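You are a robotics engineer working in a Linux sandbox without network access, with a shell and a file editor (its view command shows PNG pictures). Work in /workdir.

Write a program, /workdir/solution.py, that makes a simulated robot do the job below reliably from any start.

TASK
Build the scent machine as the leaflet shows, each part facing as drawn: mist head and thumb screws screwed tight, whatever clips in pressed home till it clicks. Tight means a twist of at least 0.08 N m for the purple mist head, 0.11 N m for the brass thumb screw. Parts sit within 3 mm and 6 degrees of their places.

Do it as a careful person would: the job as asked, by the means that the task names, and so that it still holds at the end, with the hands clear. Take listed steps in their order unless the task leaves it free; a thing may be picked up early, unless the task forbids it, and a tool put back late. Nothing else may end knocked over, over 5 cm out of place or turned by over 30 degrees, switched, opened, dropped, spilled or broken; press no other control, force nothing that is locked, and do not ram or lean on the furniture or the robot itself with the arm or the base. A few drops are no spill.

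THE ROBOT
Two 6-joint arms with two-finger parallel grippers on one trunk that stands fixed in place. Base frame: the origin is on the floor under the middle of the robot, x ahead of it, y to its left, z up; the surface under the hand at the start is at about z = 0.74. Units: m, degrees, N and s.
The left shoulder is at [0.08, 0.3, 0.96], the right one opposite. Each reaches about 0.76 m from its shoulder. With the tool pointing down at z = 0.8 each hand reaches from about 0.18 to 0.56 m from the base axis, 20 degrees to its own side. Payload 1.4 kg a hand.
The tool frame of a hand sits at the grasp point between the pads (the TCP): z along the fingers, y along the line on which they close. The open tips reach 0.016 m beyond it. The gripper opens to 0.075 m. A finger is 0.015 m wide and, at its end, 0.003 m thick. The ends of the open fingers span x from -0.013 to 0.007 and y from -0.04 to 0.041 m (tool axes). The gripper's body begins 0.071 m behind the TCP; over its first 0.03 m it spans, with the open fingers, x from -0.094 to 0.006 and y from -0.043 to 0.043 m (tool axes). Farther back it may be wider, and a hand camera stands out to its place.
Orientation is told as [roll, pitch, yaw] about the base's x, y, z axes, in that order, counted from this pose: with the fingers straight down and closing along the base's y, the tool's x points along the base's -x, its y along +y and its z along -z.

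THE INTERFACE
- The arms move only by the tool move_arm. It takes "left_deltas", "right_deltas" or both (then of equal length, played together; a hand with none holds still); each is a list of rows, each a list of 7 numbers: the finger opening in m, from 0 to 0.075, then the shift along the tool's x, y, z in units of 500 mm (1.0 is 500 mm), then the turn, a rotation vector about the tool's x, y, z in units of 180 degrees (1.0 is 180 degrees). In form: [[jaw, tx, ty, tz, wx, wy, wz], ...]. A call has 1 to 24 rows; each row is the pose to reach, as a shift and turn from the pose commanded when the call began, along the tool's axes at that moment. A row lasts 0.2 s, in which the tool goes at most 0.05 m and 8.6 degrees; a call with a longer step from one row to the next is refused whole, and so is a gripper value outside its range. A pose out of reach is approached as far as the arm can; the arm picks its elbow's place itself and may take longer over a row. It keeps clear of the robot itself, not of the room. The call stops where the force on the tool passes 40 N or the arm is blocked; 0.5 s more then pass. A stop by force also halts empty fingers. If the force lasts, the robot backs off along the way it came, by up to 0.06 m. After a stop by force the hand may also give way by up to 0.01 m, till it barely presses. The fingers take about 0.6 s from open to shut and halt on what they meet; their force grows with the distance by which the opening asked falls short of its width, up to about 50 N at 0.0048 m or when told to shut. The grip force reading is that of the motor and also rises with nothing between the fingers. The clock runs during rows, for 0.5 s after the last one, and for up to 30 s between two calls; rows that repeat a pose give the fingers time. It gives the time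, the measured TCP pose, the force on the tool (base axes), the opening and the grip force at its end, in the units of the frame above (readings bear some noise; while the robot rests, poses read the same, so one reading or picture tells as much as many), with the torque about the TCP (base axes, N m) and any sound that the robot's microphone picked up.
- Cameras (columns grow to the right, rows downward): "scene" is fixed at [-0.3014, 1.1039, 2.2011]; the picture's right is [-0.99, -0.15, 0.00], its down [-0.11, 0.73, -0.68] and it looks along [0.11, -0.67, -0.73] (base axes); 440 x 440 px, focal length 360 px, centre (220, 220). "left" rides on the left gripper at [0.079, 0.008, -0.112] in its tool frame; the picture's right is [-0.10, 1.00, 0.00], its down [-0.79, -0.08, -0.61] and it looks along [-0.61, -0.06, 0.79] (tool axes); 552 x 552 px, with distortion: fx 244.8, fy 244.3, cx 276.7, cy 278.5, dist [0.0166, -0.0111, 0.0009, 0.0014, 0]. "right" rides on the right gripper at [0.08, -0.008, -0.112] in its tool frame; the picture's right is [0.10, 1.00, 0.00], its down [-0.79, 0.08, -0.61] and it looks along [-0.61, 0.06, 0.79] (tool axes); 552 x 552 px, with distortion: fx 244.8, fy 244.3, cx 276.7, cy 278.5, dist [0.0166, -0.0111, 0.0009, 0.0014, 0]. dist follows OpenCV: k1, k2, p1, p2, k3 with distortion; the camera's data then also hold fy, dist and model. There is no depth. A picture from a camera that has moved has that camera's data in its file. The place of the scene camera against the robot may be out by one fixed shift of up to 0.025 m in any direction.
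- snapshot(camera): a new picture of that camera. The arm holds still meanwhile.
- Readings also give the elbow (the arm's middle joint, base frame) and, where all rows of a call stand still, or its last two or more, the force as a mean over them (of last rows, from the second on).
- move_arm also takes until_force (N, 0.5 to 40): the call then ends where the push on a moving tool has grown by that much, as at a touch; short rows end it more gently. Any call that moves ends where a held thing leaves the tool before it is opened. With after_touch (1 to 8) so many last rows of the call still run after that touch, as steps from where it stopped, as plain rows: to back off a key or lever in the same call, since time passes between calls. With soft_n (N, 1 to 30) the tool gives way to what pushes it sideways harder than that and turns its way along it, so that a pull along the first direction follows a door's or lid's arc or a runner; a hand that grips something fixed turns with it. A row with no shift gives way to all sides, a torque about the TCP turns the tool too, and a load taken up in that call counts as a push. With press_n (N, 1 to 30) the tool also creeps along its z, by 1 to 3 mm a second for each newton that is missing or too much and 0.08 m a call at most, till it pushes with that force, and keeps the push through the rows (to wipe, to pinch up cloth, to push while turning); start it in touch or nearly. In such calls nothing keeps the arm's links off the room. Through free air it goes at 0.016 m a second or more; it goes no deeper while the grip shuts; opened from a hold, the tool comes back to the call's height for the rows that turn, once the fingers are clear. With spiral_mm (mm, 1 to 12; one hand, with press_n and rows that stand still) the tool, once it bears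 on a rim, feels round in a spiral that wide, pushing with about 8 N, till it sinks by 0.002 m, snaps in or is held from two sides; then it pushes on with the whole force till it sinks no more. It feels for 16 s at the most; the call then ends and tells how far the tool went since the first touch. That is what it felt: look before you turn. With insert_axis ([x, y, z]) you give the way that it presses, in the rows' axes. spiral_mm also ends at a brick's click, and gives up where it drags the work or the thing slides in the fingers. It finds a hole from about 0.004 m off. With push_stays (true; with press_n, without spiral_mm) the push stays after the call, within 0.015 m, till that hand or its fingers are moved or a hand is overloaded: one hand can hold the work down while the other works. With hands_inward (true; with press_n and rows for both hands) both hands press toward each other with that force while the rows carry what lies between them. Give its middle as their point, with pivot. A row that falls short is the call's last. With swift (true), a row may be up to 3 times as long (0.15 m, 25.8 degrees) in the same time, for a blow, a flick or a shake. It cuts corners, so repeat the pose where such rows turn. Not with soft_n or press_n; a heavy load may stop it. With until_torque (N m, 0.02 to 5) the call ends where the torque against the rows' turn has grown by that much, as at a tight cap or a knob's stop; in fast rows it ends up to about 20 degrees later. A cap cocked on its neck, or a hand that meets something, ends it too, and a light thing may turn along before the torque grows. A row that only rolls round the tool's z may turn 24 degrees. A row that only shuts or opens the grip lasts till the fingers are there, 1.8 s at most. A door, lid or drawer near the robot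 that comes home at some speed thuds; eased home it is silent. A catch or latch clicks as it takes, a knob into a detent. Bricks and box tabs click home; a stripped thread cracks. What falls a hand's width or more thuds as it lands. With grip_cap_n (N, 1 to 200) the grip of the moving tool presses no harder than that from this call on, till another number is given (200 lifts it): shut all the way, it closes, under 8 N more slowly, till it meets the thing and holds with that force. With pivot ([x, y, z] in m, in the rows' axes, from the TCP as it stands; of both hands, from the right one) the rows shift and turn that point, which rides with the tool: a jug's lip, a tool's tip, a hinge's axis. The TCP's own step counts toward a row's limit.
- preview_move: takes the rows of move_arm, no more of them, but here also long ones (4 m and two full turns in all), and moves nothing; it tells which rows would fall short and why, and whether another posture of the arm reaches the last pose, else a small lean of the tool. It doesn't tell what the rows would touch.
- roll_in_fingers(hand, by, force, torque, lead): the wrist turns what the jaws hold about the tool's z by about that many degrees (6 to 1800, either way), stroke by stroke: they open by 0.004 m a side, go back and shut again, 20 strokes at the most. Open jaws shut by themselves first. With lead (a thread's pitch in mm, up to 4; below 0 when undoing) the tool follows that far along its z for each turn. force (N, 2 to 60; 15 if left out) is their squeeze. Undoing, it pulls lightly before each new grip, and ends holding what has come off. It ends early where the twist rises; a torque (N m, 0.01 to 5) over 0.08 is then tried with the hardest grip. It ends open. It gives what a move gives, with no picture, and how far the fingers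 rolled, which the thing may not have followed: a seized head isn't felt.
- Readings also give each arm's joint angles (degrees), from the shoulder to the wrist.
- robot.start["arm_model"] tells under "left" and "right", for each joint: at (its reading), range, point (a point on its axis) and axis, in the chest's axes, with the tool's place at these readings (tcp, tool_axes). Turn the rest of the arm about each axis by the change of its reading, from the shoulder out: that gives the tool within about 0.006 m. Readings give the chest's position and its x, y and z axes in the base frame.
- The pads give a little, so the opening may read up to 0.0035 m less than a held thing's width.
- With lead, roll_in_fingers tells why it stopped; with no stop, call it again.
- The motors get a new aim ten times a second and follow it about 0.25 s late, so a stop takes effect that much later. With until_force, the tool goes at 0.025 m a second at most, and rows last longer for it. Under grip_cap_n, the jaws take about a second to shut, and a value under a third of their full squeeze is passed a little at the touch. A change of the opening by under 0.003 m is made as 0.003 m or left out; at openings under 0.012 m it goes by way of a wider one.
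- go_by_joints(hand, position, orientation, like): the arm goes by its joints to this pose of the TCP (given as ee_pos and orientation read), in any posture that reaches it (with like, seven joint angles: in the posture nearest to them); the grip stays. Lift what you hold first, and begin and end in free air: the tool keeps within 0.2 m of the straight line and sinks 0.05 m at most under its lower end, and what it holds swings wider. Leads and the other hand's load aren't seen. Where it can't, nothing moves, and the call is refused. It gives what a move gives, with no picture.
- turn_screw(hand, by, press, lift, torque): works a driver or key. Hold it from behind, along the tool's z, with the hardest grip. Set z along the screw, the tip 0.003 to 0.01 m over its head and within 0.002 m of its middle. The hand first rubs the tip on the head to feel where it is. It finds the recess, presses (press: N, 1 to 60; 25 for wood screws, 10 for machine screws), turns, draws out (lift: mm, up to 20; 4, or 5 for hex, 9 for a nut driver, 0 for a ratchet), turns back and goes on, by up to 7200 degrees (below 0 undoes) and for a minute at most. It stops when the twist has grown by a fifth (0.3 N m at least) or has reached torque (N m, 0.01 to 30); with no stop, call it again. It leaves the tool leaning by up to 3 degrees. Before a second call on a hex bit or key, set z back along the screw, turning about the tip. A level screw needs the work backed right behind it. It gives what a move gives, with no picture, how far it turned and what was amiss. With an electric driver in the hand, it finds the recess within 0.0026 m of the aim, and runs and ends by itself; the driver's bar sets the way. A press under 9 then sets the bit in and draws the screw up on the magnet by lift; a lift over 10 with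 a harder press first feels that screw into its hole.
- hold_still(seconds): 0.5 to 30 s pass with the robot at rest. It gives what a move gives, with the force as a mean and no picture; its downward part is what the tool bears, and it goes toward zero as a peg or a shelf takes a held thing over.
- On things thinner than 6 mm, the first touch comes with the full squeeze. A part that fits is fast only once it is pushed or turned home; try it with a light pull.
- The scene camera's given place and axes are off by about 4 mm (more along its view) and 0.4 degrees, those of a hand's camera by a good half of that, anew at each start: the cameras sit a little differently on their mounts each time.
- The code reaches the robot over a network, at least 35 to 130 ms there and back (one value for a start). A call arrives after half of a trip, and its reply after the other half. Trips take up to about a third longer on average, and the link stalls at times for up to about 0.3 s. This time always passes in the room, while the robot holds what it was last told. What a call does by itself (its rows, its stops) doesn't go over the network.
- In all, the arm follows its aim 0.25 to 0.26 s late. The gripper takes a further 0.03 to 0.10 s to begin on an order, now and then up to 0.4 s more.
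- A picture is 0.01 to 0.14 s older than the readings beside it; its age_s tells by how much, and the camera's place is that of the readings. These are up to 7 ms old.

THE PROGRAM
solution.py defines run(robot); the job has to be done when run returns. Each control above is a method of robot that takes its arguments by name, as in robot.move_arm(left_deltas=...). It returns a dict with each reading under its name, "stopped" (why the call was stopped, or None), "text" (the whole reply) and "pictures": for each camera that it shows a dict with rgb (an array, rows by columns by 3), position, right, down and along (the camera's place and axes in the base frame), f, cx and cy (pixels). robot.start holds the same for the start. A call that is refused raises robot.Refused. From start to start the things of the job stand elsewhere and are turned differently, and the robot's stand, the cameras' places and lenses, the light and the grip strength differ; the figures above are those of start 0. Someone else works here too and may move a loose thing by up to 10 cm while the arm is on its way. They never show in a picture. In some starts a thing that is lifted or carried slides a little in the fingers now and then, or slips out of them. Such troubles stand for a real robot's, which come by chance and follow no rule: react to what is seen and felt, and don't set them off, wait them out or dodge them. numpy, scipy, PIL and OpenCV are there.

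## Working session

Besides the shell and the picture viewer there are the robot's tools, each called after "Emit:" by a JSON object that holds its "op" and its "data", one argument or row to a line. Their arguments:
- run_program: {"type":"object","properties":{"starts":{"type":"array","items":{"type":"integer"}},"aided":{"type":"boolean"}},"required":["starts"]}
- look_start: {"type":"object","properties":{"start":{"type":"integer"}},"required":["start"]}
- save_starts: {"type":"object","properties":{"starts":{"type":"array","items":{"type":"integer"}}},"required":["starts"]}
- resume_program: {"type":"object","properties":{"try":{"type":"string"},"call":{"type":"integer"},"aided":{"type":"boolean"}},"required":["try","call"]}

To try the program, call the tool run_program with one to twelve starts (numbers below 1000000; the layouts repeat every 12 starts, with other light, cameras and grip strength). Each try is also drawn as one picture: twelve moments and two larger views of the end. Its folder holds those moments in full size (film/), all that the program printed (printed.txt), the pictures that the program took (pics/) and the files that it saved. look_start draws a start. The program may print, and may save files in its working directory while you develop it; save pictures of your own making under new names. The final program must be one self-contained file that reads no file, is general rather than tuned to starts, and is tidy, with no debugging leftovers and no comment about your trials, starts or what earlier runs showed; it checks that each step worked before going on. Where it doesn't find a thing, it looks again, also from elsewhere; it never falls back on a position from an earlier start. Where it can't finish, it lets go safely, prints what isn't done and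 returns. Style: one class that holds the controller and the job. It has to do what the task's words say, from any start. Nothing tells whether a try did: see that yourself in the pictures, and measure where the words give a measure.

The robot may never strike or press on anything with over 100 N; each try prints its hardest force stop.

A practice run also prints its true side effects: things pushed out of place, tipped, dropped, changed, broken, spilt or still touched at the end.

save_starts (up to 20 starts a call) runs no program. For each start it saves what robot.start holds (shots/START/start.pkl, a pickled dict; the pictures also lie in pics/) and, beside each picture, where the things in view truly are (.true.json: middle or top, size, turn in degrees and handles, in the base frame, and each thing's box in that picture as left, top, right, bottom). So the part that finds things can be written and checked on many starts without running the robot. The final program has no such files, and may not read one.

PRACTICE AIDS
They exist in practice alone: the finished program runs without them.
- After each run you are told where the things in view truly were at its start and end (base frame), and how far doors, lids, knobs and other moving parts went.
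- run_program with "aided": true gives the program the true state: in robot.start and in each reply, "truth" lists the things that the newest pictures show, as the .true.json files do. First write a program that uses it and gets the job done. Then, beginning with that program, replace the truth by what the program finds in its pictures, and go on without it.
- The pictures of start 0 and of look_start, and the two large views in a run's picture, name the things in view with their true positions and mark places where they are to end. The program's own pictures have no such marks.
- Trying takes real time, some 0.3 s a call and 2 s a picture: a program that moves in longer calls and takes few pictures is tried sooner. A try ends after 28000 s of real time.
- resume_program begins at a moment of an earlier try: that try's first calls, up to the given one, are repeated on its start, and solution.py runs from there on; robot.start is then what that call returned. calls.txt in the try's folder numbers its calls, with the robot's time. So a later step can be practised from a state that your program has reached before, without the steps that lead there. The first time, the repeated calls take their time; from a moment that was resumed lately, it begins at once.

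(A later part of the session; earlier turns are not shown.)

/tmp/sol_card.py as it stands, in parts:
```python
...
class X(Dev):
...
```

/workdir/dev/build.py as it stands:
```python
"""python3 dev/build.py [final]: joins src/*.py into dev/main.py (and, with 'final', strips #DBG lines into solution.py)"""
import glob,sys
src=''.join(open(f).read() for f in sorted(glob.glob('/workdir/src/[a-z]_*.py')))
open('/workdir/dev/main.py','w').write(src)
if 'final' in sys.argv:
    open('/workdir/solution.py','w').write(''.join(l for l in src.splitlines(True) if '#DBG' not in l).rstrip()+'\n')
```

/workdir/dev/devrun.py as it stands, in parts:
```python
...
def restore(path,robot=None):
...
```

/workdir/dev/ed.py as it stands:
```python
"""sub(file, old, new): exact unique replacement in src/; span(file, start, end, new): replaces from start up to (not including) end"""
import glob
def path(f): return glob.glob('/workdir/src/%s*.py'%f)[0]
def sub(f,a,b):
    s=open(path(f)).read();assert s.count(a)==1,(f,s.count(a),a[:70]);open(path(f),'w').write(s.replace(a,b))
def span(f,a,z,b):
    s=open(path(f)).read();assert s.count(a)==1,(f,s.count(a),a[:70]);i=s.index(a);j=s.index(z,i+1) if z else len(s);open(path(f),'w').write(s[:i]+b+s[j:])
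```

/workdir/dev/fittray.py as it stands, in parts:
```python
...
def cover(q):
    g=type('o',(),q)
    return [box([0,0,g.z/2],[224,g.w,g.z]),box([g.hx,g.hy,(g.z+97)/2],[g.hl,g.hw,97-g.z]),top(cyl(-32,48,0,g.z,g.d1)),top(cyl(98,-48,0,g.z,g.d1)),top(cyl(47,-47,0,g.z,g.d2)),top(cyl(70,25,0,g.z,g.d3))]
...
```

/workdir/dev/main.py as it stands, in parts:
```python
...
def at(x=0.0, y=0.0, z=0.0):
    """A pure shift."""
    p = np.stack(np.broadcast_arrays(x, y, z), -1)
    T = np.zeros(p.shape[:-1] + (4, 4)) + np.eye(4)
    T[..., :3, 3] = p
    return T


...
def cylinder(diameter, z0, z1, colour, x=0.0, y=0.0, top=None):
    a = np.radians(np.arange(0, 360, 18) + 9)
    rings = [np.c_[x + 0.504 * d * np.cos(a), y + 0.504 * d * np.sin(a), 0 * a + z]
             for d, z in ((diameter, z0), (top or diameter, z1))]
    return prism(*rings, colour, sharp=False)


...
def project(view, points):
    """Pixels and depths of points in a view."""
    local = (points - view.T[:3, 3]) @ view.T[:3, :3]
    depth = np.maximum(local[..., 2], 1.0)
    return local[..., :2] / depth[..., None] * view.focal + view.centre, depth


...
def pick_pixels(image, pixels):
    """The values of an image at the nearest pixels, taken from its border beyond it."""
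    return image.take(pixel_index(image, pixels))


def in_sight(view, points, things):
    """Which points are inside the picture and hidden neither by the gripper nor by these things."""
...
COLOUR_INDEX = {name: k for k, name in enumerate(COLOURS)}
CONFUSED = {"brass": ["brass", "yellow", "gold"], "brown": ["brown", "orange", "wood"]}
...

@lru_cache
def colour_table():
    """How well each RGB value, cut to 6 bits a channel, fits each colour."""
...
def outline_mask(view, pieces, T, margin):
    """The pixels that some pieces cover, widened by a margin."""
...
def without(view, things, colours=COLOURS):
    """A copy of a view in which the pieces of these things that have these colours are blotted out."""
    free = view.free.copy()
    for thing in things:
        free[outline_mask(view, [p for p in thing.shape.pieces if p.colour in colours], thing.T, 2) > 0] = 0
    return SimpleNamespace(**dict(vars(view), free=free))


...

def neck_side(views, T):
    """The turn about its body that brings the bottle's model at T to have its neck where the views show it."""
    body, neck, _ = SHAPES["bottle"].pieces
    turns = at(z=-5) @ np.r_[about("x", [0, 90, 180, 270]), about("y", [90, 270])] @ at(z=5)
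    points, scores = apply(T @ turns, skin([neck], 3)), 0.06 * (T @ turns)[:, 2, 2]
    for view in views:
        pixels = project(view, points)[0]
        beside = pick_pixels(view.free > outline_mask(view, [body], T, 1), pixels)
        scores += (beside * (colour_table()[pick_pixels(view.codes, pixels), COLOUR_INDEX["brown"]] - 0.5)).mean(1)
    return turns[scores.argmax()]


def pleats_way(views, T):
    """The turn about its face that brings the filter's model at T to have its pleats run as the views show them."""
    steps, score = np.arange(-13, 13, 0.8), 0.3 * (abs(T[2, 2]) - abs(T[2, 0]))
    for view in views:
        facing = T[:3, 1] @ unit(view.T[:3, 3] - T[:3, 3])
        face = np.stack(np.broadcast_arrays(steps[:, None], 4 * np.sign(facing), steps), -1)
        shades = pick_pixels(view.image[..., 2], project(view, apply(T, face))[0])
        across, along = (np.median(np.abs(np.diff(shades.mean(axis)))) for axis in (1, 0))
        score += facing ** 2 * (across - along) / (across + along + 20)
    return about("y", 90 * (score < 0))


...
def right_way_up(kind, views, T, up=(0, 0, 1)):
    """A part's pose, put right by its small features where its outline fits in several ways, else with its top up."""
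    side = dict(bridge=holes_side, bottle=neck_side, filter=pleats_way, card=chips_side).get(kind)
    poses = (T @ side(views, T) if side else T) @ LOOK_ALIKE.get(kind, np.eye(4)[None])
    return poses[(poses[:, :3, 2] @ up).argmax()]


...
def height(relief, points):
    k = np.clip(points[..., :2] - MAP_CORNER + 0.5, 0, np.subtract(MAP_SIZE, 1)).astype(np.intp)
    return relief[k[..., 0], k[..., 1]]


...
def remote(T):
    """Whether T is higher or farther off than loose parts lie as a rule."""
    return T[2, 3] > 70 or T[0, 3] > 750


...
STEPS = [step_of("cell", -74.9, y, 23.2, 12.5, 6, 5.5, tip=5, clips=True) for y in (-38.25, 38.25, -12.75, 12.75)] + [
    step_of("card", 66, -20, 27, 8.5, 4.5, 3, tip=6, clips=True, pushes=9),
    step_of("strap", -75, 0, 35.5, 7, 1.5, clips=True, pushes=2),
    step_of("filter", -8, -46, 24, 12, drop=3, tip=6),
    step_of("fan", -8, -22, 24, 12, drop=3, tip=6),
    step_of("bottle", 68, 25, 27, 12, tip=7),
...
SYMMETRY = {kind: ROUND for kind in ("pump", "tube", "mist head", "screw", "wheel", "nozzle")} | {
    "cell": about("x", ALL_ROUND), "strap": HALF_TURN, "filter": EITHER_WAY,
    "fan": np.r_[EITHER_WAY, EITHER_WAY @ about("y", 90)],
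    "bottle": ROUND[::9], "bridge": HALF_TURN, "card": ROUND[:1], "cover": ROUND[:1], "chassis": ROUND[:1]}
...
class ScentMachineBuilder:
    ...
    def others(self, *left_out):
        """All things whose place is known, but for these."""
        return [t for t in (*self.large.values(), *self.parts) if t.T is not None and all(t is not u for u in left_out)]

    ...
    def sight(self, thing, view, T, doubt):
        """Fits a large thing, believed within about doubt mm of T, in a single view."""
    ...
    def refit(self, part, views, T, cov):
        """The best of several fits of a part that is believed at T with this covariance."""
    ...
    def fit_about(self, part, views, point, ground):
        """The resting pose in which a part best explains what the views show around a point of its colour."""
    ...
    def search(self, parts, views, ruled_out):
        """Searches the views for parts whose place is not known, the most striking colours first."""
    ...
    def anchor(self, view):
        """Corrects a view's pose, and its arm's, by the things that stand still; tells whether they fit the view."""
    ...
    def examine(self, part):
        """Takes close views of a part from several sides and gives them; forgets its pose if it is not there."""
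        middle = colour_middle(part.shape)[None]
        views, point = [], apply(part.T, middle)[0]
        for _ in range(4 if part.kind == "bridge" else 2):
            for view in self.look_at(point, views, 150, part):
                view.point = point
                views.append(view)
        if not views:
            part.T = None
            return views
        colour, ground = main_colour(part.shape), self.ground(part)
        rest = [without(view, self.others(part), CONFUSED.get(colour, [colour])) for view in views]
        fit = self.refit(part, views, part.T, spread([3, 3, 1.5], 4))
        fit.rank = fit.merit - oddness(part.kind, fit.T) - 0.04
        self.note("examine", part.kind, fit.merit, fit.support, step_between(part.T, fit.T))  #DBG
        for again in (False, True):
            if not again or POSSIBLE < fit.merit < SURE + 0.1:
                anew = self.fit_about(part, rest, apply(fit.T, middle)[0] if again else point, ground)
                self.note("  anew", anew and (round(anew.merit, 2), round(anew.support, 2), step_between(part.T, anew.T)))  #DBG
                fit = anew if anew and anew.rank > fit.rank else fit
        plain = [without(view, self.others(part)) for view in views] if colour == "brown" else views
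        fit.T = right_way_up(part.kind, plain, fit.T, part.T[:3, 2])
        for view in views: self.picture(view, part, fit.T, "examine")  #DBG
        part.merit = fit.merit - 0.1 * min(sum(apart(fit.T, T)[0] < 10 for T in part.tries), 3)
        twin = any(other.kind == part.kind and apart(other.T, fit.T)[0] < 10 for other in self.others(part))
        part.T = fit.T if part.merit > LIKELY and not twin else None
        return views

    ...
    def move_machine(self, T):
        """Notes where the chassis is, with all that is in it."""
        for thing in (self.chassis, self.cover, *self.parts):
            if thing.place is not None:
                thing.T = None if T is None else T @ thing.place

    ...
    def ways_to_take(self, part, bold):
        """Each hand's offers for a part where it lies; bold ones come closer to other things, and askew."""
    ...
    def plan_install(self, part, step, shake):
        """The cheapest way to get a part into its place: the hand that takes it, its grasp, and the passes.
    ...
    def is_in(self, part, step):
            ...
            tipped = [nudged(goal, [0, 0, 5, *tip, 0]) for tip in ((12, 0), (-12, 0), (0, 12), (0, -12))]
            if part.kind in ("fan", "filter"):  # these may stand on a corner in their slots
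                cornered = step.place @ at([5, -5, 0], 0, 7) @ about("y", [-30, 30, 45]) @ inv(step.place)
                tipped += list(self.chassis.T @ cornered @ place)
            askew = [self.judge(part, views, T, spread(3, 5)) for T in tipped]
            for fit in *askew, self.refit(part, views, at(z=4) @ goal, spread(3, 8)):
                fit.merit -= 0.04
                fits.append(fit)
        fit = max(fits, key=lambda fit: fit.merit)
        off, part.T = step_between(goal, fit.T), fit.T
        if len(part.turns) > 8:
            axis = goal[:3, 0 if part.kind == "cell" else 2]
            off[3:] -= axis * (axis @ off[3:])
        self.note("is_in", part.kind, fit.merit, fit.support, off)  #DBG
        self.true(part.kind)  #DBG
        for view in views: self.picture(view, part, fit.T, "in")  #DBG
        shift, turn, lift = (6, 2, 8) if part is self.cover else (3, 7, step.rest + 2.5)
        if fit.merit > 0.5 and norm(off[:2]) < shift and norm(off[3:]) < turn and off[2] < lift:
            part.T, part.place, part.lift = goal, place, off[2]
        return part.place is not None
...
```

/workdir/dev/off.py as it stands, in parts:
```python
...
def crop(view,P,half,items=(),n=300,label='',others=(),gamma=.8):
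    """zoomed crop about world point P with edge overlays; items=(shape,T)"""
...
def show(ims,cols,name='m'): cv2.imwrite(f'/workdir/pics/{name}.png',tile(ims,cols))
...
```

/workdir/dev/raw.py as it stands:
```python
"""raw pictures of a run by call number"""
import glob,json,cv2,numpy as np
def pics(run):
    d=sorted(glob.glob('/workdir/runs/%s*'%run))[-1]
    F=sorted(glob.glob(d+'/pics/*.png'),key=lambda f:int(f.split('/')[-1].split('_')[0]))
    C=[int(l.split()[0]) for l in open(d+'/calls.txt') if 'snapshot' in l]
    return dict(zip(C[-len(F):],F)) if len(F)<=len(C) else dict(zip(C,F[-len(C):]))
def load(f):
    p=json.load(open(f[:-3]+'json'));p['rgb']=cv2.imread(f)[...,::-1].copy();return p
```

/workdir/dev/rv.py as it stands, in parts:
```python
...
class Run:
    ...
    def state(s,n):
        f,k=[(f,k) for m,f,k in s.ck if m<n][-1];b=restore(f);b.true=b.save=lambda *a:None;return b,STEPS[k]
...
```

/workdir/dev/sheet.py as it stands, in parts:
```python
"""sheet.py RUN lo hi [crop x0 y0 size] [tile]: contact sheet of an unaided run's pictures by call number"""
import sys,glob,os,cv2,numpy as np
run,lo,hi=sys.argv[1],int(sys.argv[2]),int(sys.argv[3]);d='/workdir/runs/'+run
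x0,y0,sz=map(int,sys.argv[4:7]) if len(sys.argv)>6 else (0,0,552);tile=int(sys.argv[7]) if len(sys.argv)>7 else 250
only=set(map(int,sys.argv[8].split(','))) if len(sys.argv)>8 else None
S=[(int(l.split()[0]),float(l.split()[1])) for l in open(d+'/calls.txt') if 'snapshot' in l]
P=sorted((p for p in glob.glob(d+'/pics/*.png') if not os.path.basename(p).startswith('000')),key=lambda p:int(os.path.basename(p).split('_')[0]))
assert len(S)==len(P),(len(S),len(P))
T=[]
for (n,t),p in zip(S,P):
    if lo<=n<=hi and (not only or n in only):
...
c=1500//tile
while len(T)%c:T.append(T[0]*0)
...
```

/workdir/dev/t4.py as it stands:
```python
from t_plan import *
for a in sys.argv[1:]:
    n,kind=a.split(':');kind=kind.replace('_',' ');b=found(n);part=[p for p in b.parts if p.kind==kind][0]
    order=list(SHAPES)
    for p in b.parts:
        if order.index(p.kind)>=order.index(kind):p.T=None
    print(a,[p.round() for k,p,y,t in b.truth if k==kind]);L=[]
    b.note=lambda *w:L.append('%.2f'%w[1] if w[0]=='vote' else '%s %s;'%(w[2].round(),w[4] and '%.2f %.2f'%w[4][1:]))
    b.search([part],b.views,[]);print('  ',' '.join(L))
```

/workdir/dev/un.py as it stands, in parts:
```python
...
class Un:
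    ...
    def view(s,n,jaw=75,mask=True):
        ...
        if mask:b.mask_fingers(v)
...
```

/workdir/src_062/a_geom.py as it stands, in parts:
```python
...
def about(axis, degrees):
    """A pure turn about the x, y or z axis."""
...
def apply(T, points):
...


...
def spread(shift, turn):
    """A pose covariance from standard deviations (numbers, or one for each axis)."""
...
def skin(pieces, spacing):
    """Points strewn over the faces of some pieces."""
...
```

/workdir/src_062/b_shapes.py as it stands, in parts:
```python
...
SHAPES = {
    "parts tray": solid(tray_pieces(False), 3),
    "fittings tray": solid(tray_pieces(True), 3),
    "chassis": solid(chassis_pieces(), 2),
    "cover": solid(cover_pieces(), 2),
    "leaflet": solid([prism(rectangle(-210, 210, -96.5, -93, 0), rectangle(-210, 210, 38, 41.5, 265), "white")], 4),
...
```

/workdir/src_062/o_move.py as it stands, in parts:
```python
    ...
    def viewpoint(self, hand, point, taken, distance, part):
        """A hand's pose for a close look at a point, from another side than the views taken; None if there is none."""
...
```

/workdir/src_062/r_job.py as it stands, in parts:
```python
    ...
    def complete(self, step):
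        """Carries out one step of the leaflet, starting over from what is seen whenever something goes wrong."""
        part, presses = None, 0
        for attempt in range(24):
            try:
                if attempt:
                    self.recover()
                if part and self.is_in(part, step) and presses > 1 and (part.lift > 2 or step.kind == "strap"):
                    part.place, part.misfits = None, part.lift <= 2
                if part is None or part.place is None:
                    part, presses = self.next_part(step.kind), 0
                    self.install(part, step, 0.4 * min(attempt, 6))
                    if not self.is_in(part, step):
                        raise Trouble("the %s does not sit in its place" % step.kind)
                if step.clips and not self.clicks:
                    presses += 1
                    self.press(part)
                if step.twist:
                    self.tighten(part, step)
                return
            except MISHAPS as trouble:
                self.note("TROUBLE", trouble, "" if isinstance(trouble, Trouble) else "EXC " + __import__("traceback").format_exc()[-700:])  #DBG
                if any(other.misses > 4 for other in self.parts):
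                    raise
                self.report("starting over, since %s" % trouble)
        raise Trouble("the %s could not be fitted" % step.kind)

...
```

```bash
cd /workdir && python3 dev/build.py >/dev/null; cat > /tmp/t11.py <<'EOF'
import sys;sys.path.insert(0,'/workdir/dev')
from un import *
import off
u=Un('063_start131');b=u.b
part=[p for p in b.parts if p.kind=='bottle'][0]
V=[u.view(n) for n in (626,628)]
for v in V:b.anchor(v)
ground=b.ground(part);tiles=[]
for k in range(4):
    f=b.fit_about(part,V,np.array([657.,-304,29])+b.rng.normal(size=3)*4,ground)
    T=right_way_up('bottle',V,f.T)
    print(round(f.merit,2),f.T[:3,3],f.T[:3,2],'->',T[:3,3],T[:3,2],flush=True)
    tiles+=[off.crop(v,T[:3,3],45,[(part.shape,T)],180,'%.2f'%f.merit,[]) for v in V]
pickle.dump((V,f.T),open('/tmp/bot.pkl','wb'))
off.show(tiles,8,'m')
EOF
cat > /tmp/t12.py <<'EOF'
import sys;sys.path.insert(0,'/workdir/dev')
from devrun import *
b=restore('/workdir/runs/060_start117/ck_s8.pkl')
part=[p for p in b.parts if p.kind=='pump'][0];step=[s for s in STEPS if s.kind=='pump'][0]
print(part.T[:3,3],part.place is None,[ (p.kind,p.T[:3,3]) for p in b.large.values()])
for x,y in((709,-322),(740,-350),(760,-369),(773,-369),(790,-369)):
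    part.T=at(x,y,25);part.turns=SYMMETRY['pump'];N=[];b.note=lambda *w:N.append(w) if w[0]=='plan' else 0
    T=b.viewpoint('right',part.T[:3,3],[],150,part)
    w=b.ways_to_take(part,True)
    p=b.plan_install(part,step,0)
    print(x,y,'table',height(b.table,part.T[:3,3]),'view',None if T is None else norm((T@b.mount['right'])[:3,3]-part.T[:3,3]).round(),'take',w['right'].cost.min().round(1),'plan',round(p.cost,1),p.passes,flush=True)
EOF
(python3 /tmp/t12.py > /tmp/o1.txt 2>&1 &); sed -n 118,135p src/o_move.py; lo=$(awk '$2>1329 {print $1; exit}' runs/063_start129/calls.txt); hi=$(awk '$2>1420 {print $1; exit}' runs/063_start129/calls.txt); python3 dev/sheet.py 063_start129 $lo $hi 76 0 400 250; cp pics/m.png pics/m129.png; python3 /tmp/t11.py; cat /tmp/o1.txt
```

```text
    def park(self, hand):
        """Takes a hand out of the way, beside the table."""
        self.parked[OTHER[hand]], other = True, self.parked[OTHER[hand]]
        try:
            self.travel(hand, parking_pose(hand))
        finally:
            self.parked[OTHER[hand]] = other
        self.parked[hand] = True

    def viewpoint(self, hand, point, taken, distance, part):
        """A hand's pose for a close look at a point, from another side than the views taken; None if there is none."""
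        yaw, pitch, far = every_mix(np.arange(0, 360, 15), (0, 15, 30, 42), (1, 1.2, 1.5))
        T = at(*point) @ about("z", yaw) @ about("y", -pitch) @ DOWN
        T = T @ at(*-apply(self.mount[hand], np.outer(far * distance, unit(np.array([0, -0.42, 1])))).T)
        q, spare = joints_for(hand, self.errors[hand], T)
        eyes = (T @ self.mount[hand])[:, :3, 3]
        cost = (3 * far + np.abs(pitch - 28) / 40 + np.abs(q - self.joints(hand)).max(1) / 150
1.2 [ 651.67 -306.44   29.15] [0.02 0.02 1.  ] -> [ 651.67 -306.44   29.15] [0.02 0.02 1.  ]
1.2 [ 651.62 -306.44   29.18] [0.02 0.02 1.  ] -> [ 651.62 -306.44   29.18] [0.02 0.02 1.  ]
1.21 [ 651.63 -306.43   29.18] [0.02 0.02 1.  ] -> [ 651.63 -306.43   29.18] [0.02 0.02 1.  ]
1.22 [ 651.65 -306.45   29.14] [0.02 0.02 1.  ] -> [ 651.65 -306.45   29.14] [0.02 0.02 1.  ]
[ 703.39 -325.84   25.35] True [('chassis', array([435.5 , -77.77,   0.  ])), ('cover', array([615.48, 232.09,   6.  ])), ('fittings tray', array([ 544.34, -375.49,    0.  ])), ('parts tray', array([543.96, 230.1 ,   0.  ])), ('leaflet', array([880.03,  34.86,   0.  ]))]
709 -322 table 1 view 225.0 take 1.1 plan 3.9 []
740 -350 table 1 view 225.0 take 1.2 plan 4.4 []
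760 -369 table 1 view 225.0 take 3.3 plan 9.1 []
773 -369 table 1 view None take 3.9 plan 9.8 []
790 -369 table 1 view None take inf plan inf []
```

View /workdir/pics/m129.png

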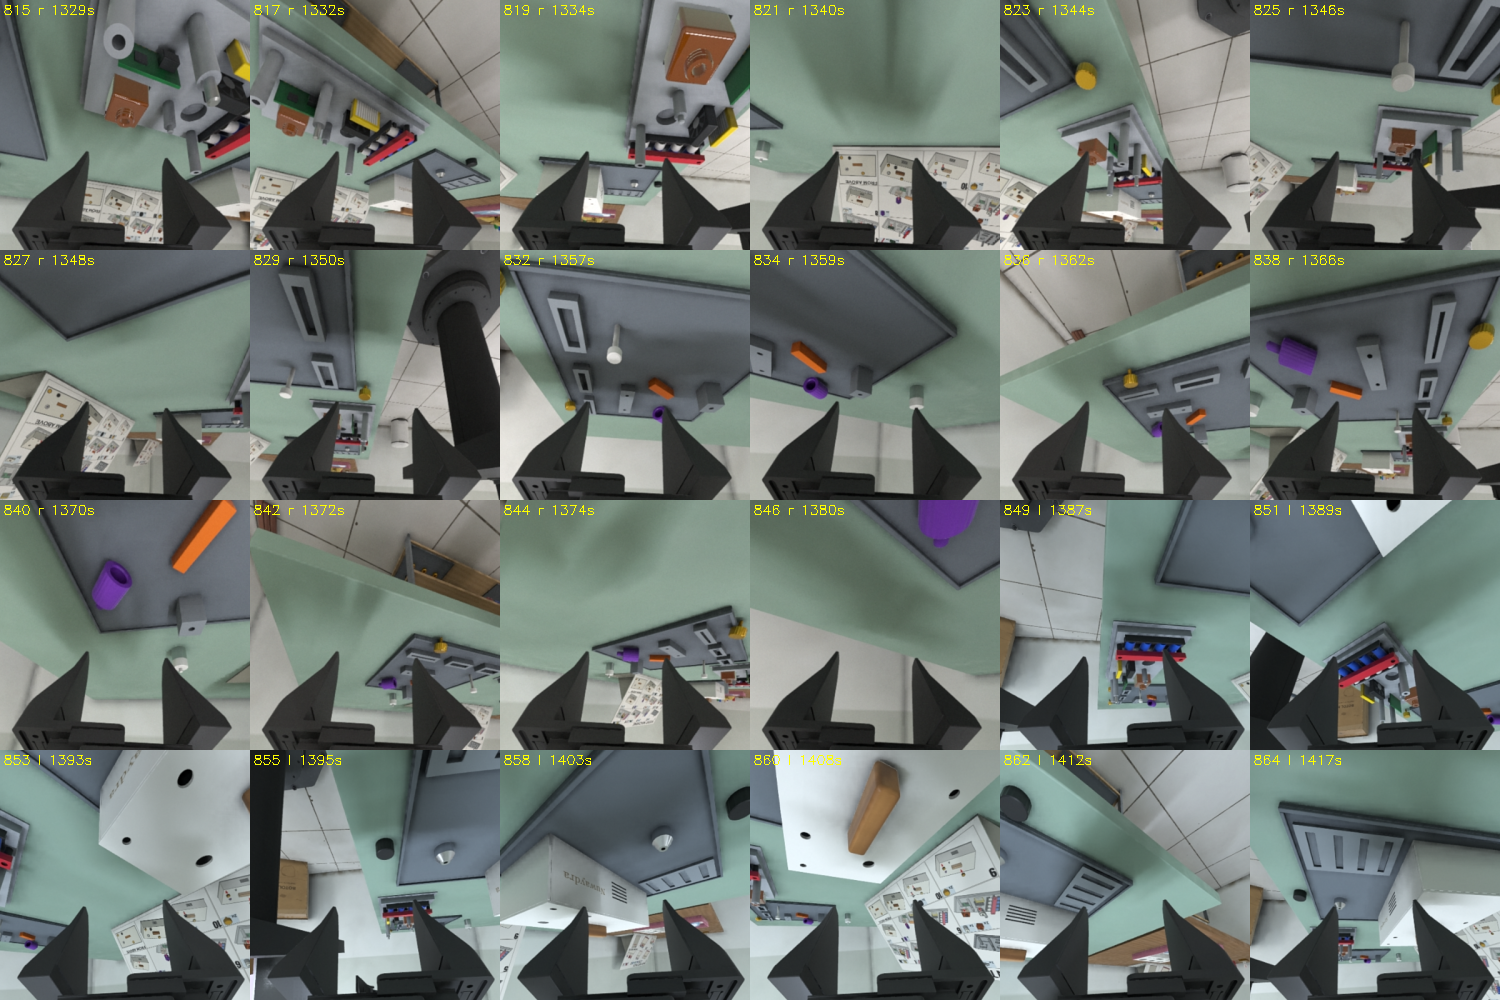

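View /workdir/pics/m.png

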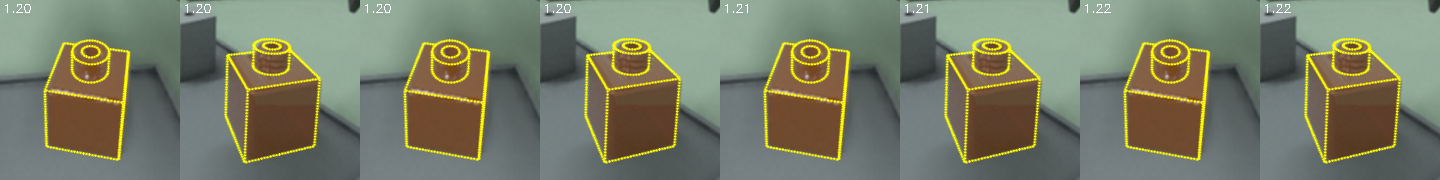

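```bash
cd /workdir && cat > /tmp/t13.py <<'EOF'
import sys;sys.path.insert(0,'/workdir/dev')
from un import *
import off
u=Un('063_start131');b=u.b
part=[p for p in b.parts if p.kind=='bottle'][0]
V,T=pickle.load(open('/tmp/bot.pkl','rb'))
def scores(views,T):
    body, neck, _ = SHAPES["bottle"].pieces
    turns = at(z=-5) @ np.r_[about("x", [0, 90, 180, 270]), about("y", [90, 270])] @ at(z=5)
    points, scores = apply(T @ turns, skin([neck], 3)), 0.06 * (T @ turns)[:, 2, 2]
    for view in views:
        pixels = project(view, points)[0]
        beside = pick_pixels(view.free > outline_mask(view, [body], T, 1), pixels)
        scores += (beside * (colour_table()[pick_pixels(view.codes, pixels), COLOUR_INDEX["brown"]] - 0.5)).mean(1)
    return scores.round(3),T@turns
plain=[without(v,b.others(part)) for v in V]
np.set_printoptions(precision=3)
print('raw',scores(V,T)[0]);s,P=scores(plain,T);print('plain',s)
for T2 in P:
    f=b.refit(part,V,T2,spread([3,3,1.5],4));print(T2[:3,2],'merit %.2f support %.2f like %.2f'%(f.merit,f.support,f.likeness),scores(plain,f.T)[0],right_way_up('bottle',plain,f.T)[:3,2])
for v in V:
    px=project(v,apply(T,np.array([[0,0,18.],[0,0,23],[0,0,0]])))[0];print(pick_pixels(v.image[...,0],px)//64,pick_pixels(v.image[...,1],px)//64,pick_pixels(v.image[...,2],px)//64,colour_table()[pick_pixels(v.codes,px),COLOUR_INDEX['brown']])
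EOF
python3 /tmp/t13.py; grep -n "LOOK_ALIKE\b" src/*.py | head -3; grep -n '"bottle"' src/f_grasp.py src/b_shapes.py src/e_plan.py src/a_geom.py
```

```text
raw [ 0.001 -0.244 -0.074 -0.358 -0.288 -0.067]
plain [ 0.001 -0.002 -0.06   0.002  0.001 -0.039]
[0.017 0.021 1.   ] merit 1.22 support 0.76 like 0.76 [ 0.005 -0.001 -0.06   0.001  0.001 -0.039] [0.017 0.02  1.   ]
[ 0.341  0.94  -0.026] merit 1.20 support 0.77 like 0.71 [-0.001 -0.06   0.001 -0.     0.    -0.049] [-0.338 -0.941  0.023]
[-0.017 -0.021 -1.   ] merit 1.21 support 0.81 like 0.67 [-0.06   0.001 -0.    -0.001  0.    -0.049] [-0.338 -0.941  0.023]
[-0.341 -0.94   0.026] merit 1.00 support 0.62 like 0.64 [ 0.001 -0.006 -0.001 -0.06   0.    -0.049] [-0.338 -0.941  0.023]
[-0.94   0.341  0.009] merit 0.98 support 0.56 like 0.70 [-0.    -0.001 -0.035  0.001 -0.06   0.006] [0.007 0.02  1.   ]
[ 0.94  -0.341 -0.009] merit 1.18 support 0.77 like 0.69 [-0.049 -0.001  0.     0.001 -0.    -0.06 ] [-0.339 -0.941  0.024]
[114  95 114] [72 53 75] [45 28 48] [1. 1. 1.]
[88 81 90] [55 52 54] [36 30 28] [1. 1. 1.]
src/d_search.py:239:    poses = (T @ side(views, T) if side else T) @ LOOK_ALIKE.get(kind, np.eye(4)[None])
src/f_grasp.py:41:LOOK_ALIKE = {"strap": OVER, "wheel": OVER, "filter": OVER, "fan": SYMMETRY["fan"]}
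src/p_survey.py:114:        if part.kind in LOOK_ALIKE and part.T[2, 2] > 0.9:
src/f_grasp.py:21:    step_of("bottle", 68, 25, 27, 12, tip=7),
src/f_grasp.py:39:    "bottle": ROUND[::9], "bridge": HALF_TURN, "card": ROUND[:1], "cover": ROUND[:1], "chassis": ROUND[:1]}
src/f_grasp.py:49:    "bottle": [("y", 35, (0, 0, 3), 0), ("y", 35, (0, 0, -12), 0.5), ("y", 17.5, (0, 0, 18), 1.5)],
src/f_grasp.py:69:FAINT = "bottle", "tube", "mist head"  # their outlines tell little about their distance
src/b_shapes.py:59:    "bottle": solid([box(35, 35, -22.5, 12.5, "brown"), cylinder(17.5, 12.5, 23, "brown"), disc(8.5, 23, "brown")]),
src/b_shapes.py:70:RESTING = {kind: about("x", [0, 90]) for kind in ("bottle", "pump", "filter", "fan", "wheel")} | {
src/e_plan.py:64:    tumbled = 0.1 - 0.07 * any(square) + (kind in ("bottle", "pump")) * (0.1 + 0.3 * (up[2] < -0.5))
```

```bash
cd /workdir/dev && cat > /tmp/e3.py <<'EOF'
from ed import *
span('d', 'def neck_side(views, T):', 'def pleats_way', '''def neck_side(views, T):
    """The turn about its body that brings the bottle's model at T to have its neck where the views show it."""
    body, core = SHAPES["bottle"].pieces[0], cylinder(13, 13, 21, None)
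    turns = at(z=-5) @ np.r_[about("x", [0, 90, 180, 270]), about("y", [90, 270])] @ at(z=5)
    points, scores = apply(T @ turns, skin([core], 3)), 0.08 * (T @ turns)[:, 2, 2]
    for view in views:
        pixels = project(view, points)[0]
        beside = in_sight(view, points.reshape(-1, 3), []).reshape(len(turns), -1)
        beside &= pick_pixels(outline_mask(view, [body], T, 1), pixels) == 0
        scores += (beside * (colour_table()[pick_pixels(view.codes, pixels), COLOUR_INDEX["brown"]] - 0.5)).mean(1)
    print("neck", scores.round(2))  #DBG
    return turns[scores.argmax()]


''')
sub('d', '''@lru_cache
def directions(''', '''def among(view, things):
    """A copy of a view in which these things hide what is behind them, and their reddish pieces are blotted out."""
    view = without(view, things, (*CONFUSED["brown"], "red"))
    view.screens = (*view.screens, *things)
    return view


@lru_cache
def directions(''')
sub('p', '''plain = [without(view, self.others(part)) for view in views] if colour == "brown" else views''', '''plain = [among(view, self.others(part)) for view in views] if colour == "brown" else views''')
sub('r', '''        fit = max(fits, key=lambda fit: fit.merit)
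        off, part.T''', '''        fit = max(fits, key=lambda fit: fit.merit)
        if part.kind == "bottle":  # its body fits the pocket on its side too
            fit.T = right_way_up(part.kind, [among(view, self.others(part)) for view in views], fit.T)
        off, part.T''')
sub('o', "(0, 15, 30, 42), (1, 1.2, 1.5))", "(0, 15, 30, 42), (1, 1.2, 1.5, 1.9, 2.4))")
sub('e', "T[0, 3] > 750", "T[0, 3] > 780")
EOF
PYTHONPATH=. python3 /tmp/e3.py && cd .. && python3 dev/build.py >/dev/null; cat /tmp/t4.py; grep -n -A12 "def picture\|def snap" dev/devrun.py dev/*.py 2>/dev/null | head -50; ls runs/060_start104/c | head -8;  ls runs/060_start104/c | grep -c bottle; python3 /tmp/t12.py
```

```text
import sys;sys.path.insert(0,'/workdir/dev')
from un import *
import off,rv,re
def aim(b,V,part):
    A=[];B=[]
    for v in V:
        d=v.T[:3,:3]@unit(np.array([0,-.42,1]));M=np.eye(3)-np.outer(d,d);A.append(M);B.append(M@v.T[:3,3])
    pt=np.linalg.lstsq(np.vstack(A),np.hstack(B),rcond=None)[0]
    part.T=None;g=b.ground(part);pt[2]=height(g.narrow,pt)+10;return pt,g
def classes(b,V,part,name):
    pt,g=aim(b,V,part);part.T=at(*pt);part.tries=[];Q=list(V);b.look_at=lambda *a:[Q.pop(0)];N=[];b.note=lambda *w:N.append(w)
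    t=time.time();b.examine(part)
    print(name,None if part.T is None else (round(part.merit,2),part.T[2,3].round(),part.T[:3,2]),[round(w[2],2) if w[0]=='examine' else w[1] and w[1][0] for w in N],'%.1f s'%(time.time()-t),flush=True)
    T=part.T if part.T is not None else at(*pt)
    return [off.crop(v,T[:3,3],25,[(part.shape,T)],180,str(v.n),[]) for v in V]
print(colour_middle(SHAPES['nozzle']))
tiles=[]
u=Un('061_start112');b=u.b;u.built(421.5,-91,-90);part=b.parts[-1]
for ns in ((1571,1573),(1596,1598),(1769,1771),(1796,1798),(1897,1899),(1901,1903),(1969,1971),(2039,2041),(2391,2393),(3017,3019),(2717,2719)):
    V=[u.view(n) for n in ns]
    for v in V:b.anchor(v)
    tiles+=classes(b,V,part,str(ns))
for run in sorted(glob.glob('/workdir/runs/060_*'))+sorted(glob.glob('/workdir/runs/057_*')):
    log=open(run+'/log.txt').read()
    if 'STEP 17' not in log:continue
    L=log[log.index('STEP 17'):].split('\n');R=rv.Run(run.split('/')[-1]);sn=[]
    for l in L:
        m=re.search(r'snap #(\d+)',l)
        if m:sn.append(int(m[1]))
        if 'examine nozzle' in l and len(sn)>1:
            b,_=R.state(sn[-1]);V=[R.view(b,n) for n in sn[-2:]]
            for v in V:b.anchor(v)
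            t=classes(b,V,b.parts[-1],run[-12:]+' %d %s'%(sn[-1],l.split()[2]));tiles+=t[:1]
off.show(tiles[:56],8)
dev/devrun.py:25:    def snap(s,hand):
dev/devrun.py-26-        v=super().snap(hand);v.n=s.robot.n;s.note('snap #%d'%v.n,hand);return v
dev/devrun.py:27:    def picture(s,view,part,T,label):
dev/devrun.py-28-        import off
dev/devrun.py-29-        r=min(max(part.shape.radius*1.4,35),130);os.makedirs('c',exist_ok=True)
dev/devrun.py-30-        cv2.imwrite('c/%04d_%s.png'%(view.n,label),off.crop(view,T[:3,3],r,[(part.shape,T)],300,'%d %s %s'%(view.n,label,part.kind),s.others(part)))
dev/devrun.py-31-    def true(s,*kinds):
dev/devrun.py-32-        from truth import short
dev/devrun.py-33-        L=[(short(t['name']),np.array(t['centre'])*1e3-[0,0,740],t['yaw'],t['tilt']) for t in s.robot.truth or []]
dev/devrun.py-34-        C=[at(p[0],p[1],0)@about('z',y) for n,p,y,t in L if n=='chassis']
dev/devrun.py-35-        for n,p,y,t in L:
dev/devrun.py-36-            if n in kinds and (n!='cell' or p[2]>24 or len(kinds)>1):
dev/devrun.py-37-                if C and n!='chassis' and norm(p[:2]-C[0][:2,3])<135:s.note('TRUE(ch)',n,apply(inv(C[0]),p[None])[0],'yaw %.0f tilt %.1f'%((y-step_between(np.eye(4),C[0])[5]+180)%360-180,t))
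dev/devrun.py-38-                elif n=='chassis' or not C:s.note('TRUE',n,p,'yaw %.0f tilt %.1f'%(y,t))
dev/devrun.py-39-    def save(s,tag):
--
dev/base.py:81:    def snap(s,h,tag=''):
dev/base.py-82-        r=s.robot.snapshot(camera=h);p=dict(r['pictures'][h]);p.update(hand=h,tag=tag,truth=r.get('truth'))
dev/base.py-83-        if h in SIDE:p.update(T=s.T(h),q=s.q(h),w=s.r[h+'_gripper_width'],force=s.r[h+'_force'])
dev/base.py-84-        s.shots.append(p);return p
dev/base.py-85-    def save(s): pickle.dump(s.shots,open('shots.pkl','wb'))
dev/base.py-86-if __name__=='__main__':
dev/base.py-87-    for h in SIDE:
dev/base.py-88-        q=np.random.uniform(QLO*0.3+[0,0,.5,0,.5,0],QHI*.6);print(q,ik(h,fk(h,q)))
dev/base.py-89-    print(fk('right',np.radians([28.2,47.1,50.5,8.0,107.0,4.5])),ori2R([-0.5,-75.1,11.1]))
dev/base.py-90-    print(fk('left',np.radians([-12.4, 6.6, 96.9, 76.7, 90.5, -12.3])),ori2R([0.4,0.3,0.1]))
dev/base.py-91-CAM={'left':np.array([0.079,0.008,-0.112]),'right':np.array([0.08,-0.008,-0.111])}
dev/base.py-92-def views(h,P,az,el,D,off=-8,minz=0.80,spins=(0,20,-20,45,-45,70,-70,90,-90,120,-120,150,-150,180)):
dev/base.py-93-    """camera at distance D from P, at azimuth az (deg, direction from P to camera), elevation el"""
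--
dev/devrun.py:25:    def snap(s,hand):
dev/devrun.py-26-        v=super().snap(hand);v.n=s.robot.n;s.note('snap #%d'%v.n,hand);return v
dev/devrun.py:27:    def picture(s,view,part,T,label):
dev/devrun.py-28-        import off
dev/devrun.py-29-        r=min(max(part.shape.radius*1.4,35),130);os.makedirs('c',exist_ok=True)
dev/devrun.py-30-        cv2.imwrite('c/%04d_%s.png'%(view.n,label),off.crop(view,T[:3,3],r,[(part.shape,T)],300,'%d %s %s'%(view.n,label,part.kind),s.others(part)))
dev/devrun.py-31-    def true(s,*kinds):
dev/devrun.py-32-        from truth import short
dev/devrun.py-33-        L=[(short(t['name']),np.array(t['centre'])*1e3-[0,0,740],t['yaw'],t['tilt']) for t in s.robot.truth or []]
dev/devrun.py-34-        C=[at(p[0],p[1],0)@about('z',y) for n,p,y,t in L if n=='chassis']
dev/devrun.py-35-        for n,p,y,t in L:
dev/devrun.py-36-            if n in kinds and (n!='cell' or p[2]>24 or len(kinds)>1):
dev/devrun.py-37-                if C and n!='chassis' and norm(p[:2]-C[0][:2,3])<135:s.note('TRUE(ch)',n,apply(inv(C[0]),p[None])[0],'yaw %.0f tilt %.1f'%((y-step_between(np.eye(4),C[0])[5]+180)%360-180,t))
dev/devrun.py-38-                elif n=='chassis' or not C:s.note('TRUE',n,p,'yaw %.0f tilt %.1f'%(y,t))
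dev/devrun.py-39-    def save(s,tag):
--
dev/main.py:1148:    def snap(self, hand):
dev/main.py-1149-        picture = self.robot.snapshot(camera=hand)["pictures"][hand]
dev/main.py-1150-        gain = table_gain(picture["rgb"])
dev/main.py-1151-        if gain is not None:
0104_examine.png
0106_examine.png
0108_examine.png
0110_examine.png
0113_examine.png
0115_examine.png
0118_before.png
0129_held.png
0
[ 703.39 -325.84   25.35] True [('chassis', array([435.5 , -77.77,   0.  ])), ('cover', array([615.48, 232.09,   6.  ])), ('fittings tray', array([ 544.34, -375.49,    0.  ])), ('parts tray', array([543.96, 230.1 ,   0.  ])), ('leaflet', array([880.03,  34.86,   0.  ]))]
709 -322 table 1 view 225.0 take 1.1 plan 3.9 []
740 -350 table 1 view 225.0 take 1.2 plan 4.4 []
760 -369 table 1 view 225.0 take 3.3 plan 9.1 []
773 -369 table 1 view 285.0 take 3.9 plan 9.8 []
790 -369 table 1 view 285.0 take inf plan inf []
```

```bash
cd /workdir && cat > /tmp/t14.py <<'EOF'
import sys;sys.path.insert(0,'/workdir/dev')
from un import *
import off,rv,re
def test(b,V,part,T,name):
    print(name,end=' ')
    f=b.refit(part,V,T,spread([2,2,1.5],3))
    T=right_way_up('bottle',[among(v,b.others(part)) for v in V],f.T);print('     up %.2f -> %.2f'%(f.T[2,2],T[2,2]),flush=True)
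if sys.argv[1]=='057':
    u=Un('063_start131');b=u.b;part=[p for p in b.parts if p.kind=='bottle'][0]
    V,T=pickle.load(open('/tmp/bot.pkl','rb'));test(b,V,part,T,'131 upright')
    b.move_machine(at(437-6,29)@about('z',-91));b.cover.place=None
    for p,st in zip(b.parts,[t for t in STEPS if t.kind!='cover']):
        if p.kind=='bottle':break
        p.place=st.place
    b.move_machine(b.chassis.T)
    V=[u.view(n) for n in (676,678)]
    for v in V:
        s=max((b.sight(b.chassis,v,b.chassis.T,d) for d in (6,12)),key=lambda s:s.support);v.T=b.chassis.T@inv(s.T)@v.T;print(round(s.support,2))
    test(b,V,part,b.chassis.T@st.place,'131 lying in pocket')
for run in sorted(glob.glob('/workdir/runs/%s_*'%sys.argv[1])):
    R=rv.Run(run.split('/')[-1]);sn=[]
    for l in open(run+'/log.txt'):
        m=re.search(r'snap #(\d+)',l)
        if m:sn.append(int(m[1]))
        if ('examine bottle' in l or 'is_in bottle' in l) and len(sn)>1 and sn[-1]>200:
            b,_=R.state(sn[-1]);V=[R.view(b,n) for n in sn[-2:]];part=[p for p in b.parts if p.kind=='bottle'][0]
            if 'is_in' in l:
                for v in V:
                    s=max((b.sight(b.chassis,v,b.chassis.T,d) for d in (3,8)),key=lambda s:s.support);v.T=b.chassis.T@inv(s.T)@v.T
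                T=b.chassis.T@[s for s in STEPS if s.kind=='bottle'][0].place
            else:
                for v in V:b.anchor(v)
                T=part.T
            test(b,V,part,T,run[-12:]+' %d %s'%(sn[-1],'IN' if 'is_in' in l else 'ex'))
EOF
(timeout 150 python3 /tmp/t14.py 057 > /tmp/o1.txt 2>&1 &) ; timeout 150 python3 /tmp/t14.py 060 > /tmp/o2.txt 2>&1; sleep 12; cat /tmp/o1.txt /tmp/o2.txt | paste -sd' ' | sed 's/-> \(-\?[0-9.]*\) /-> \1\n/g'
```

```text
131 upright      up 1.00 -> 1.00
0.71 0.72 131 lying in pocket      up 1.00 -> 0.05
057_start100 761 ex      up 1.00 -> 1.00
057_start100 807 IN      up 1.00 -> 1.00
057_start101 664 ex      up 1.00 -> 1.00
057_start101 692 IN      up 1.00 -> 1.00
057_start102 740 ex      up 1.00 -> 1.00
057_start102 794 IN      up 1.00 -> 1.00
057_start103 789 ex      up 1.00 -> 1.00
057_start103 825 IN      up 1.00 -> 1.00
057_start105 618 ex      up 1.00 -> 0.05
057_start105 660 IN      up 1.00 -> 1.00
/057_start97 613 ex      up -0.05 -> 1.00
/057_start97 648 IN      up 1.00 -> 1.00
/057_start98 613 ex      up -1.00 -> 1.00
/057_start98 692 IN      up 1.00 -> 1.00
/057_start99 638 ex      up 1.00 -> 1.00
/057_start99 682 IN      up 1.00 -> 1.00
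060_start104 600 ex      up -0.02 -> 1.00
060_start104 641 IN      up 1.00 -> 1.00
060_start106 614 ex      up 1.00 -> 1.00
060_start106 667 IN      up 1.00 -> 1.00
060_start107 698 ex      up 1.00 -> 1.00
060_start107 736 IN      up 1.00 -> 1.00
060_start108 544 ex      up 1.00 -> 1.00
060_start108 590 IN      up 1.00 -> 1.00
060_start109 701 ex      up 0.04 -> 1.00
060_start109 735 IN      up 1.00 -> 1.00
060_start110 679 ex      up 1.00 -> 1.00
060_start110 729 IN      up 1.00 -> 1.00
060_start115 647 ex      up 1.00 -> 1.00
060_start115 699 IN      up 1.00 -> 1.00
060_start117 651 ex      up 1.00 -> 1.00
060_start117 707 IN      up 1.00 -> 1.00
060_start123 733 ex      up 1.00 -> 1.00
060_start123 775 IN      up 1.00 -> 1.00
```

```bash
cd /workdir && grep -n -A8 "examine bottle" runs/057_start105/log.txt | cut -c1-200 | head -24; grep -n "neck\"" dev/main.py; cat > /tmp/t15.py <<'EOF'
import sys;sys.path.insert(0,'/workdir/dev')
from un import *
import off,rv,re
R=rv.Run('057_start105');b,_=R.state(618);V=[R.view(b,n) for n in (616,618)];part=[p for p in b.parts if p.kind=='bottle'][0]
for v in V:b.anchor(v)
f=b.refit(part,V,part.T,spread([2,2,1.5],3));print(f.merit,f.T[:3,3])
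T=right_way_up('bottle',[among(v,b.others(part)) for v in V],f.T)
tiles=[off.crop(v,X[:3,3],50,[(part.shape,X)],250,'',[]) for X in (f.T,T) for v in V]
Q=list(V);b.look_at=lambda *a:[Q.pop(0)];b.note=b.picture=lambda *a:0;b.examine(part);print(part.merit,part.T[:3,3],part.T[:3,2])
tiles+=[off.crop(v,part.T[:3,3],50,[(part.shape,part.T)],250,'',[]) for v in V]
off.show(tiles,6,'m')
EOF
python3 /tmp/t15.py
```

```text
1199:  examine bottle 0.24 0.10 [ 4.13 -4.45  0.38 -2.41 -0.63  3.6 ]
1200-    anew (1.22, 0.7, ([ 24.49, -19.22,  -1.09,  -0.32,  -0.43, 178.71]))
1201-  plan bottle 0.40  right [] 35.00 [-1.5  0.  14. ] tilts 0.53 0.00 z 27.00 [inf, inf, 0.4, 20.0]
1202-  raised [ True  True  True]
1203-#619 t1023 move_arm r {'right_deltas': 24} F[0.1, -0.3, -0.4] w51.0 g0 
1204-#620 t1024 move_arm r {'right_deltas': 1} F[-0.2, 1.0, -0.3] w51.0 g0 
1205-  snap #621 right
1206-  anchor right 0.52 1071.19 [ 0.14 -0.57 -1.17  0.43 -0.36  0.38]
1207-  before bottle 1.17 0.68 [-1.71 -3.73 -0.91  1.15  0.83 -0.73]
737:    print("neck", scores.round(2))  #DBG
0.21029660420159768 [ 492.63 -342.83   29.8 ]
1.222226485436948 [ 515.09 -360.25   28.15] [0.01 0.01 1.  ]
```

View /workdir/pics/m.png

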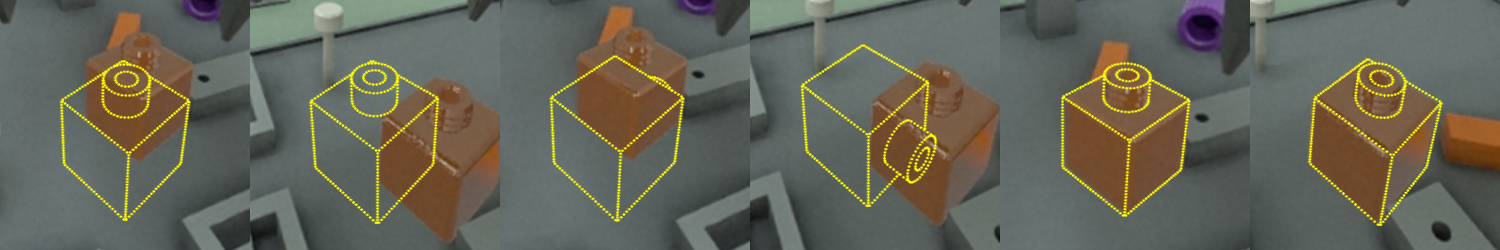

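```bash
cd /workdir && sed -i 's/for attempt in range(24):/for attempt in range(16):/' src/r_job.py && sed -i '/print("neck", scores.round(2))/d' src/d_search.py && python3 dev/build.py final && awk 'length>120' solution.py | wc -l && grep -c -E 'DBG|self\.note|self\.picture|self\.true|self\.save|open\(' solution.py; python3 -c "import sys;sys.path.insert(0,'/workdir');import solution;print('ok')" && rm -rf __pycache__ && cp solution.py /tmp/sol_064.py && cp -r src src_064 && diff /tmp/sol_062.py solution.py
```

```text
0
0
ok
605a606,612
> def among(view, things):
>     """A copy of a view in which these things hide what is behind them, and their reddish pieces are blotted out."""
>     view = without(view, things, (*CONFUSED["brown"], "red"))
>     view.screens = (*view.screens, *things)
>     return view
> 
> 
721c728
<     body, neck, _ = SHAPES["bottle"].pieces
---
>     body, core = SHAPES["bottle"].pieces[0], cylinder(13, 13, 21, None)
723c730
<     points, scores = apply(T @ turns, skin([neck], 3)), 0.06 * (T @ turns)[:, 2, 2]
---
>     points, scores = apply(T @ turns, skin([core], 3)), 0.08 * (T @ turns)[:, 2, 2]
726c733,734
<         beside = pick_pixels(view.free > outline_mask(view, [body], T, 1), pixels)
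---
>         beside = in_sight(view, points.reshape(-1, 3), []).reshape(len(turns), -1)
>         beside &= pick_pixels(outline_mask(view, [body], T, 1), pixels) == 0
864c872
<     return T[2, 3] > 70 or T[0, 3] > 750
---
>     return T[2, 3] > 70 or T[0, 3] > 780
1550c1558
<         yaw, pitch, far = every_mix(np.arange(0, 360, 15), (0, 15, 30, 42), (1, 1.2, 1.5))
---
>         yaw, pitch, far = every_mix(np.arange(0, 360, 15), (0, 15, 30, 42), (1, 1.2, 1.5, 1.9, 2.4))
1682c1690
<         plain = [without(view, self.others(part)) for view in views] if colour == "brown" else views
---
>         plain = [among(view, self.others(part)) for view in views] if colour == "brown" else views
2463a2472,2473
>         if part.kind == "bottle":  # its body fits the pocket on its side too
>             fit.T = right_way_up(part.kind, [among(view, self.others(part)) for view in views], fit.T)
2614c2624
<         for attempt in range(24):
---
>         for attempt in range(16):
```

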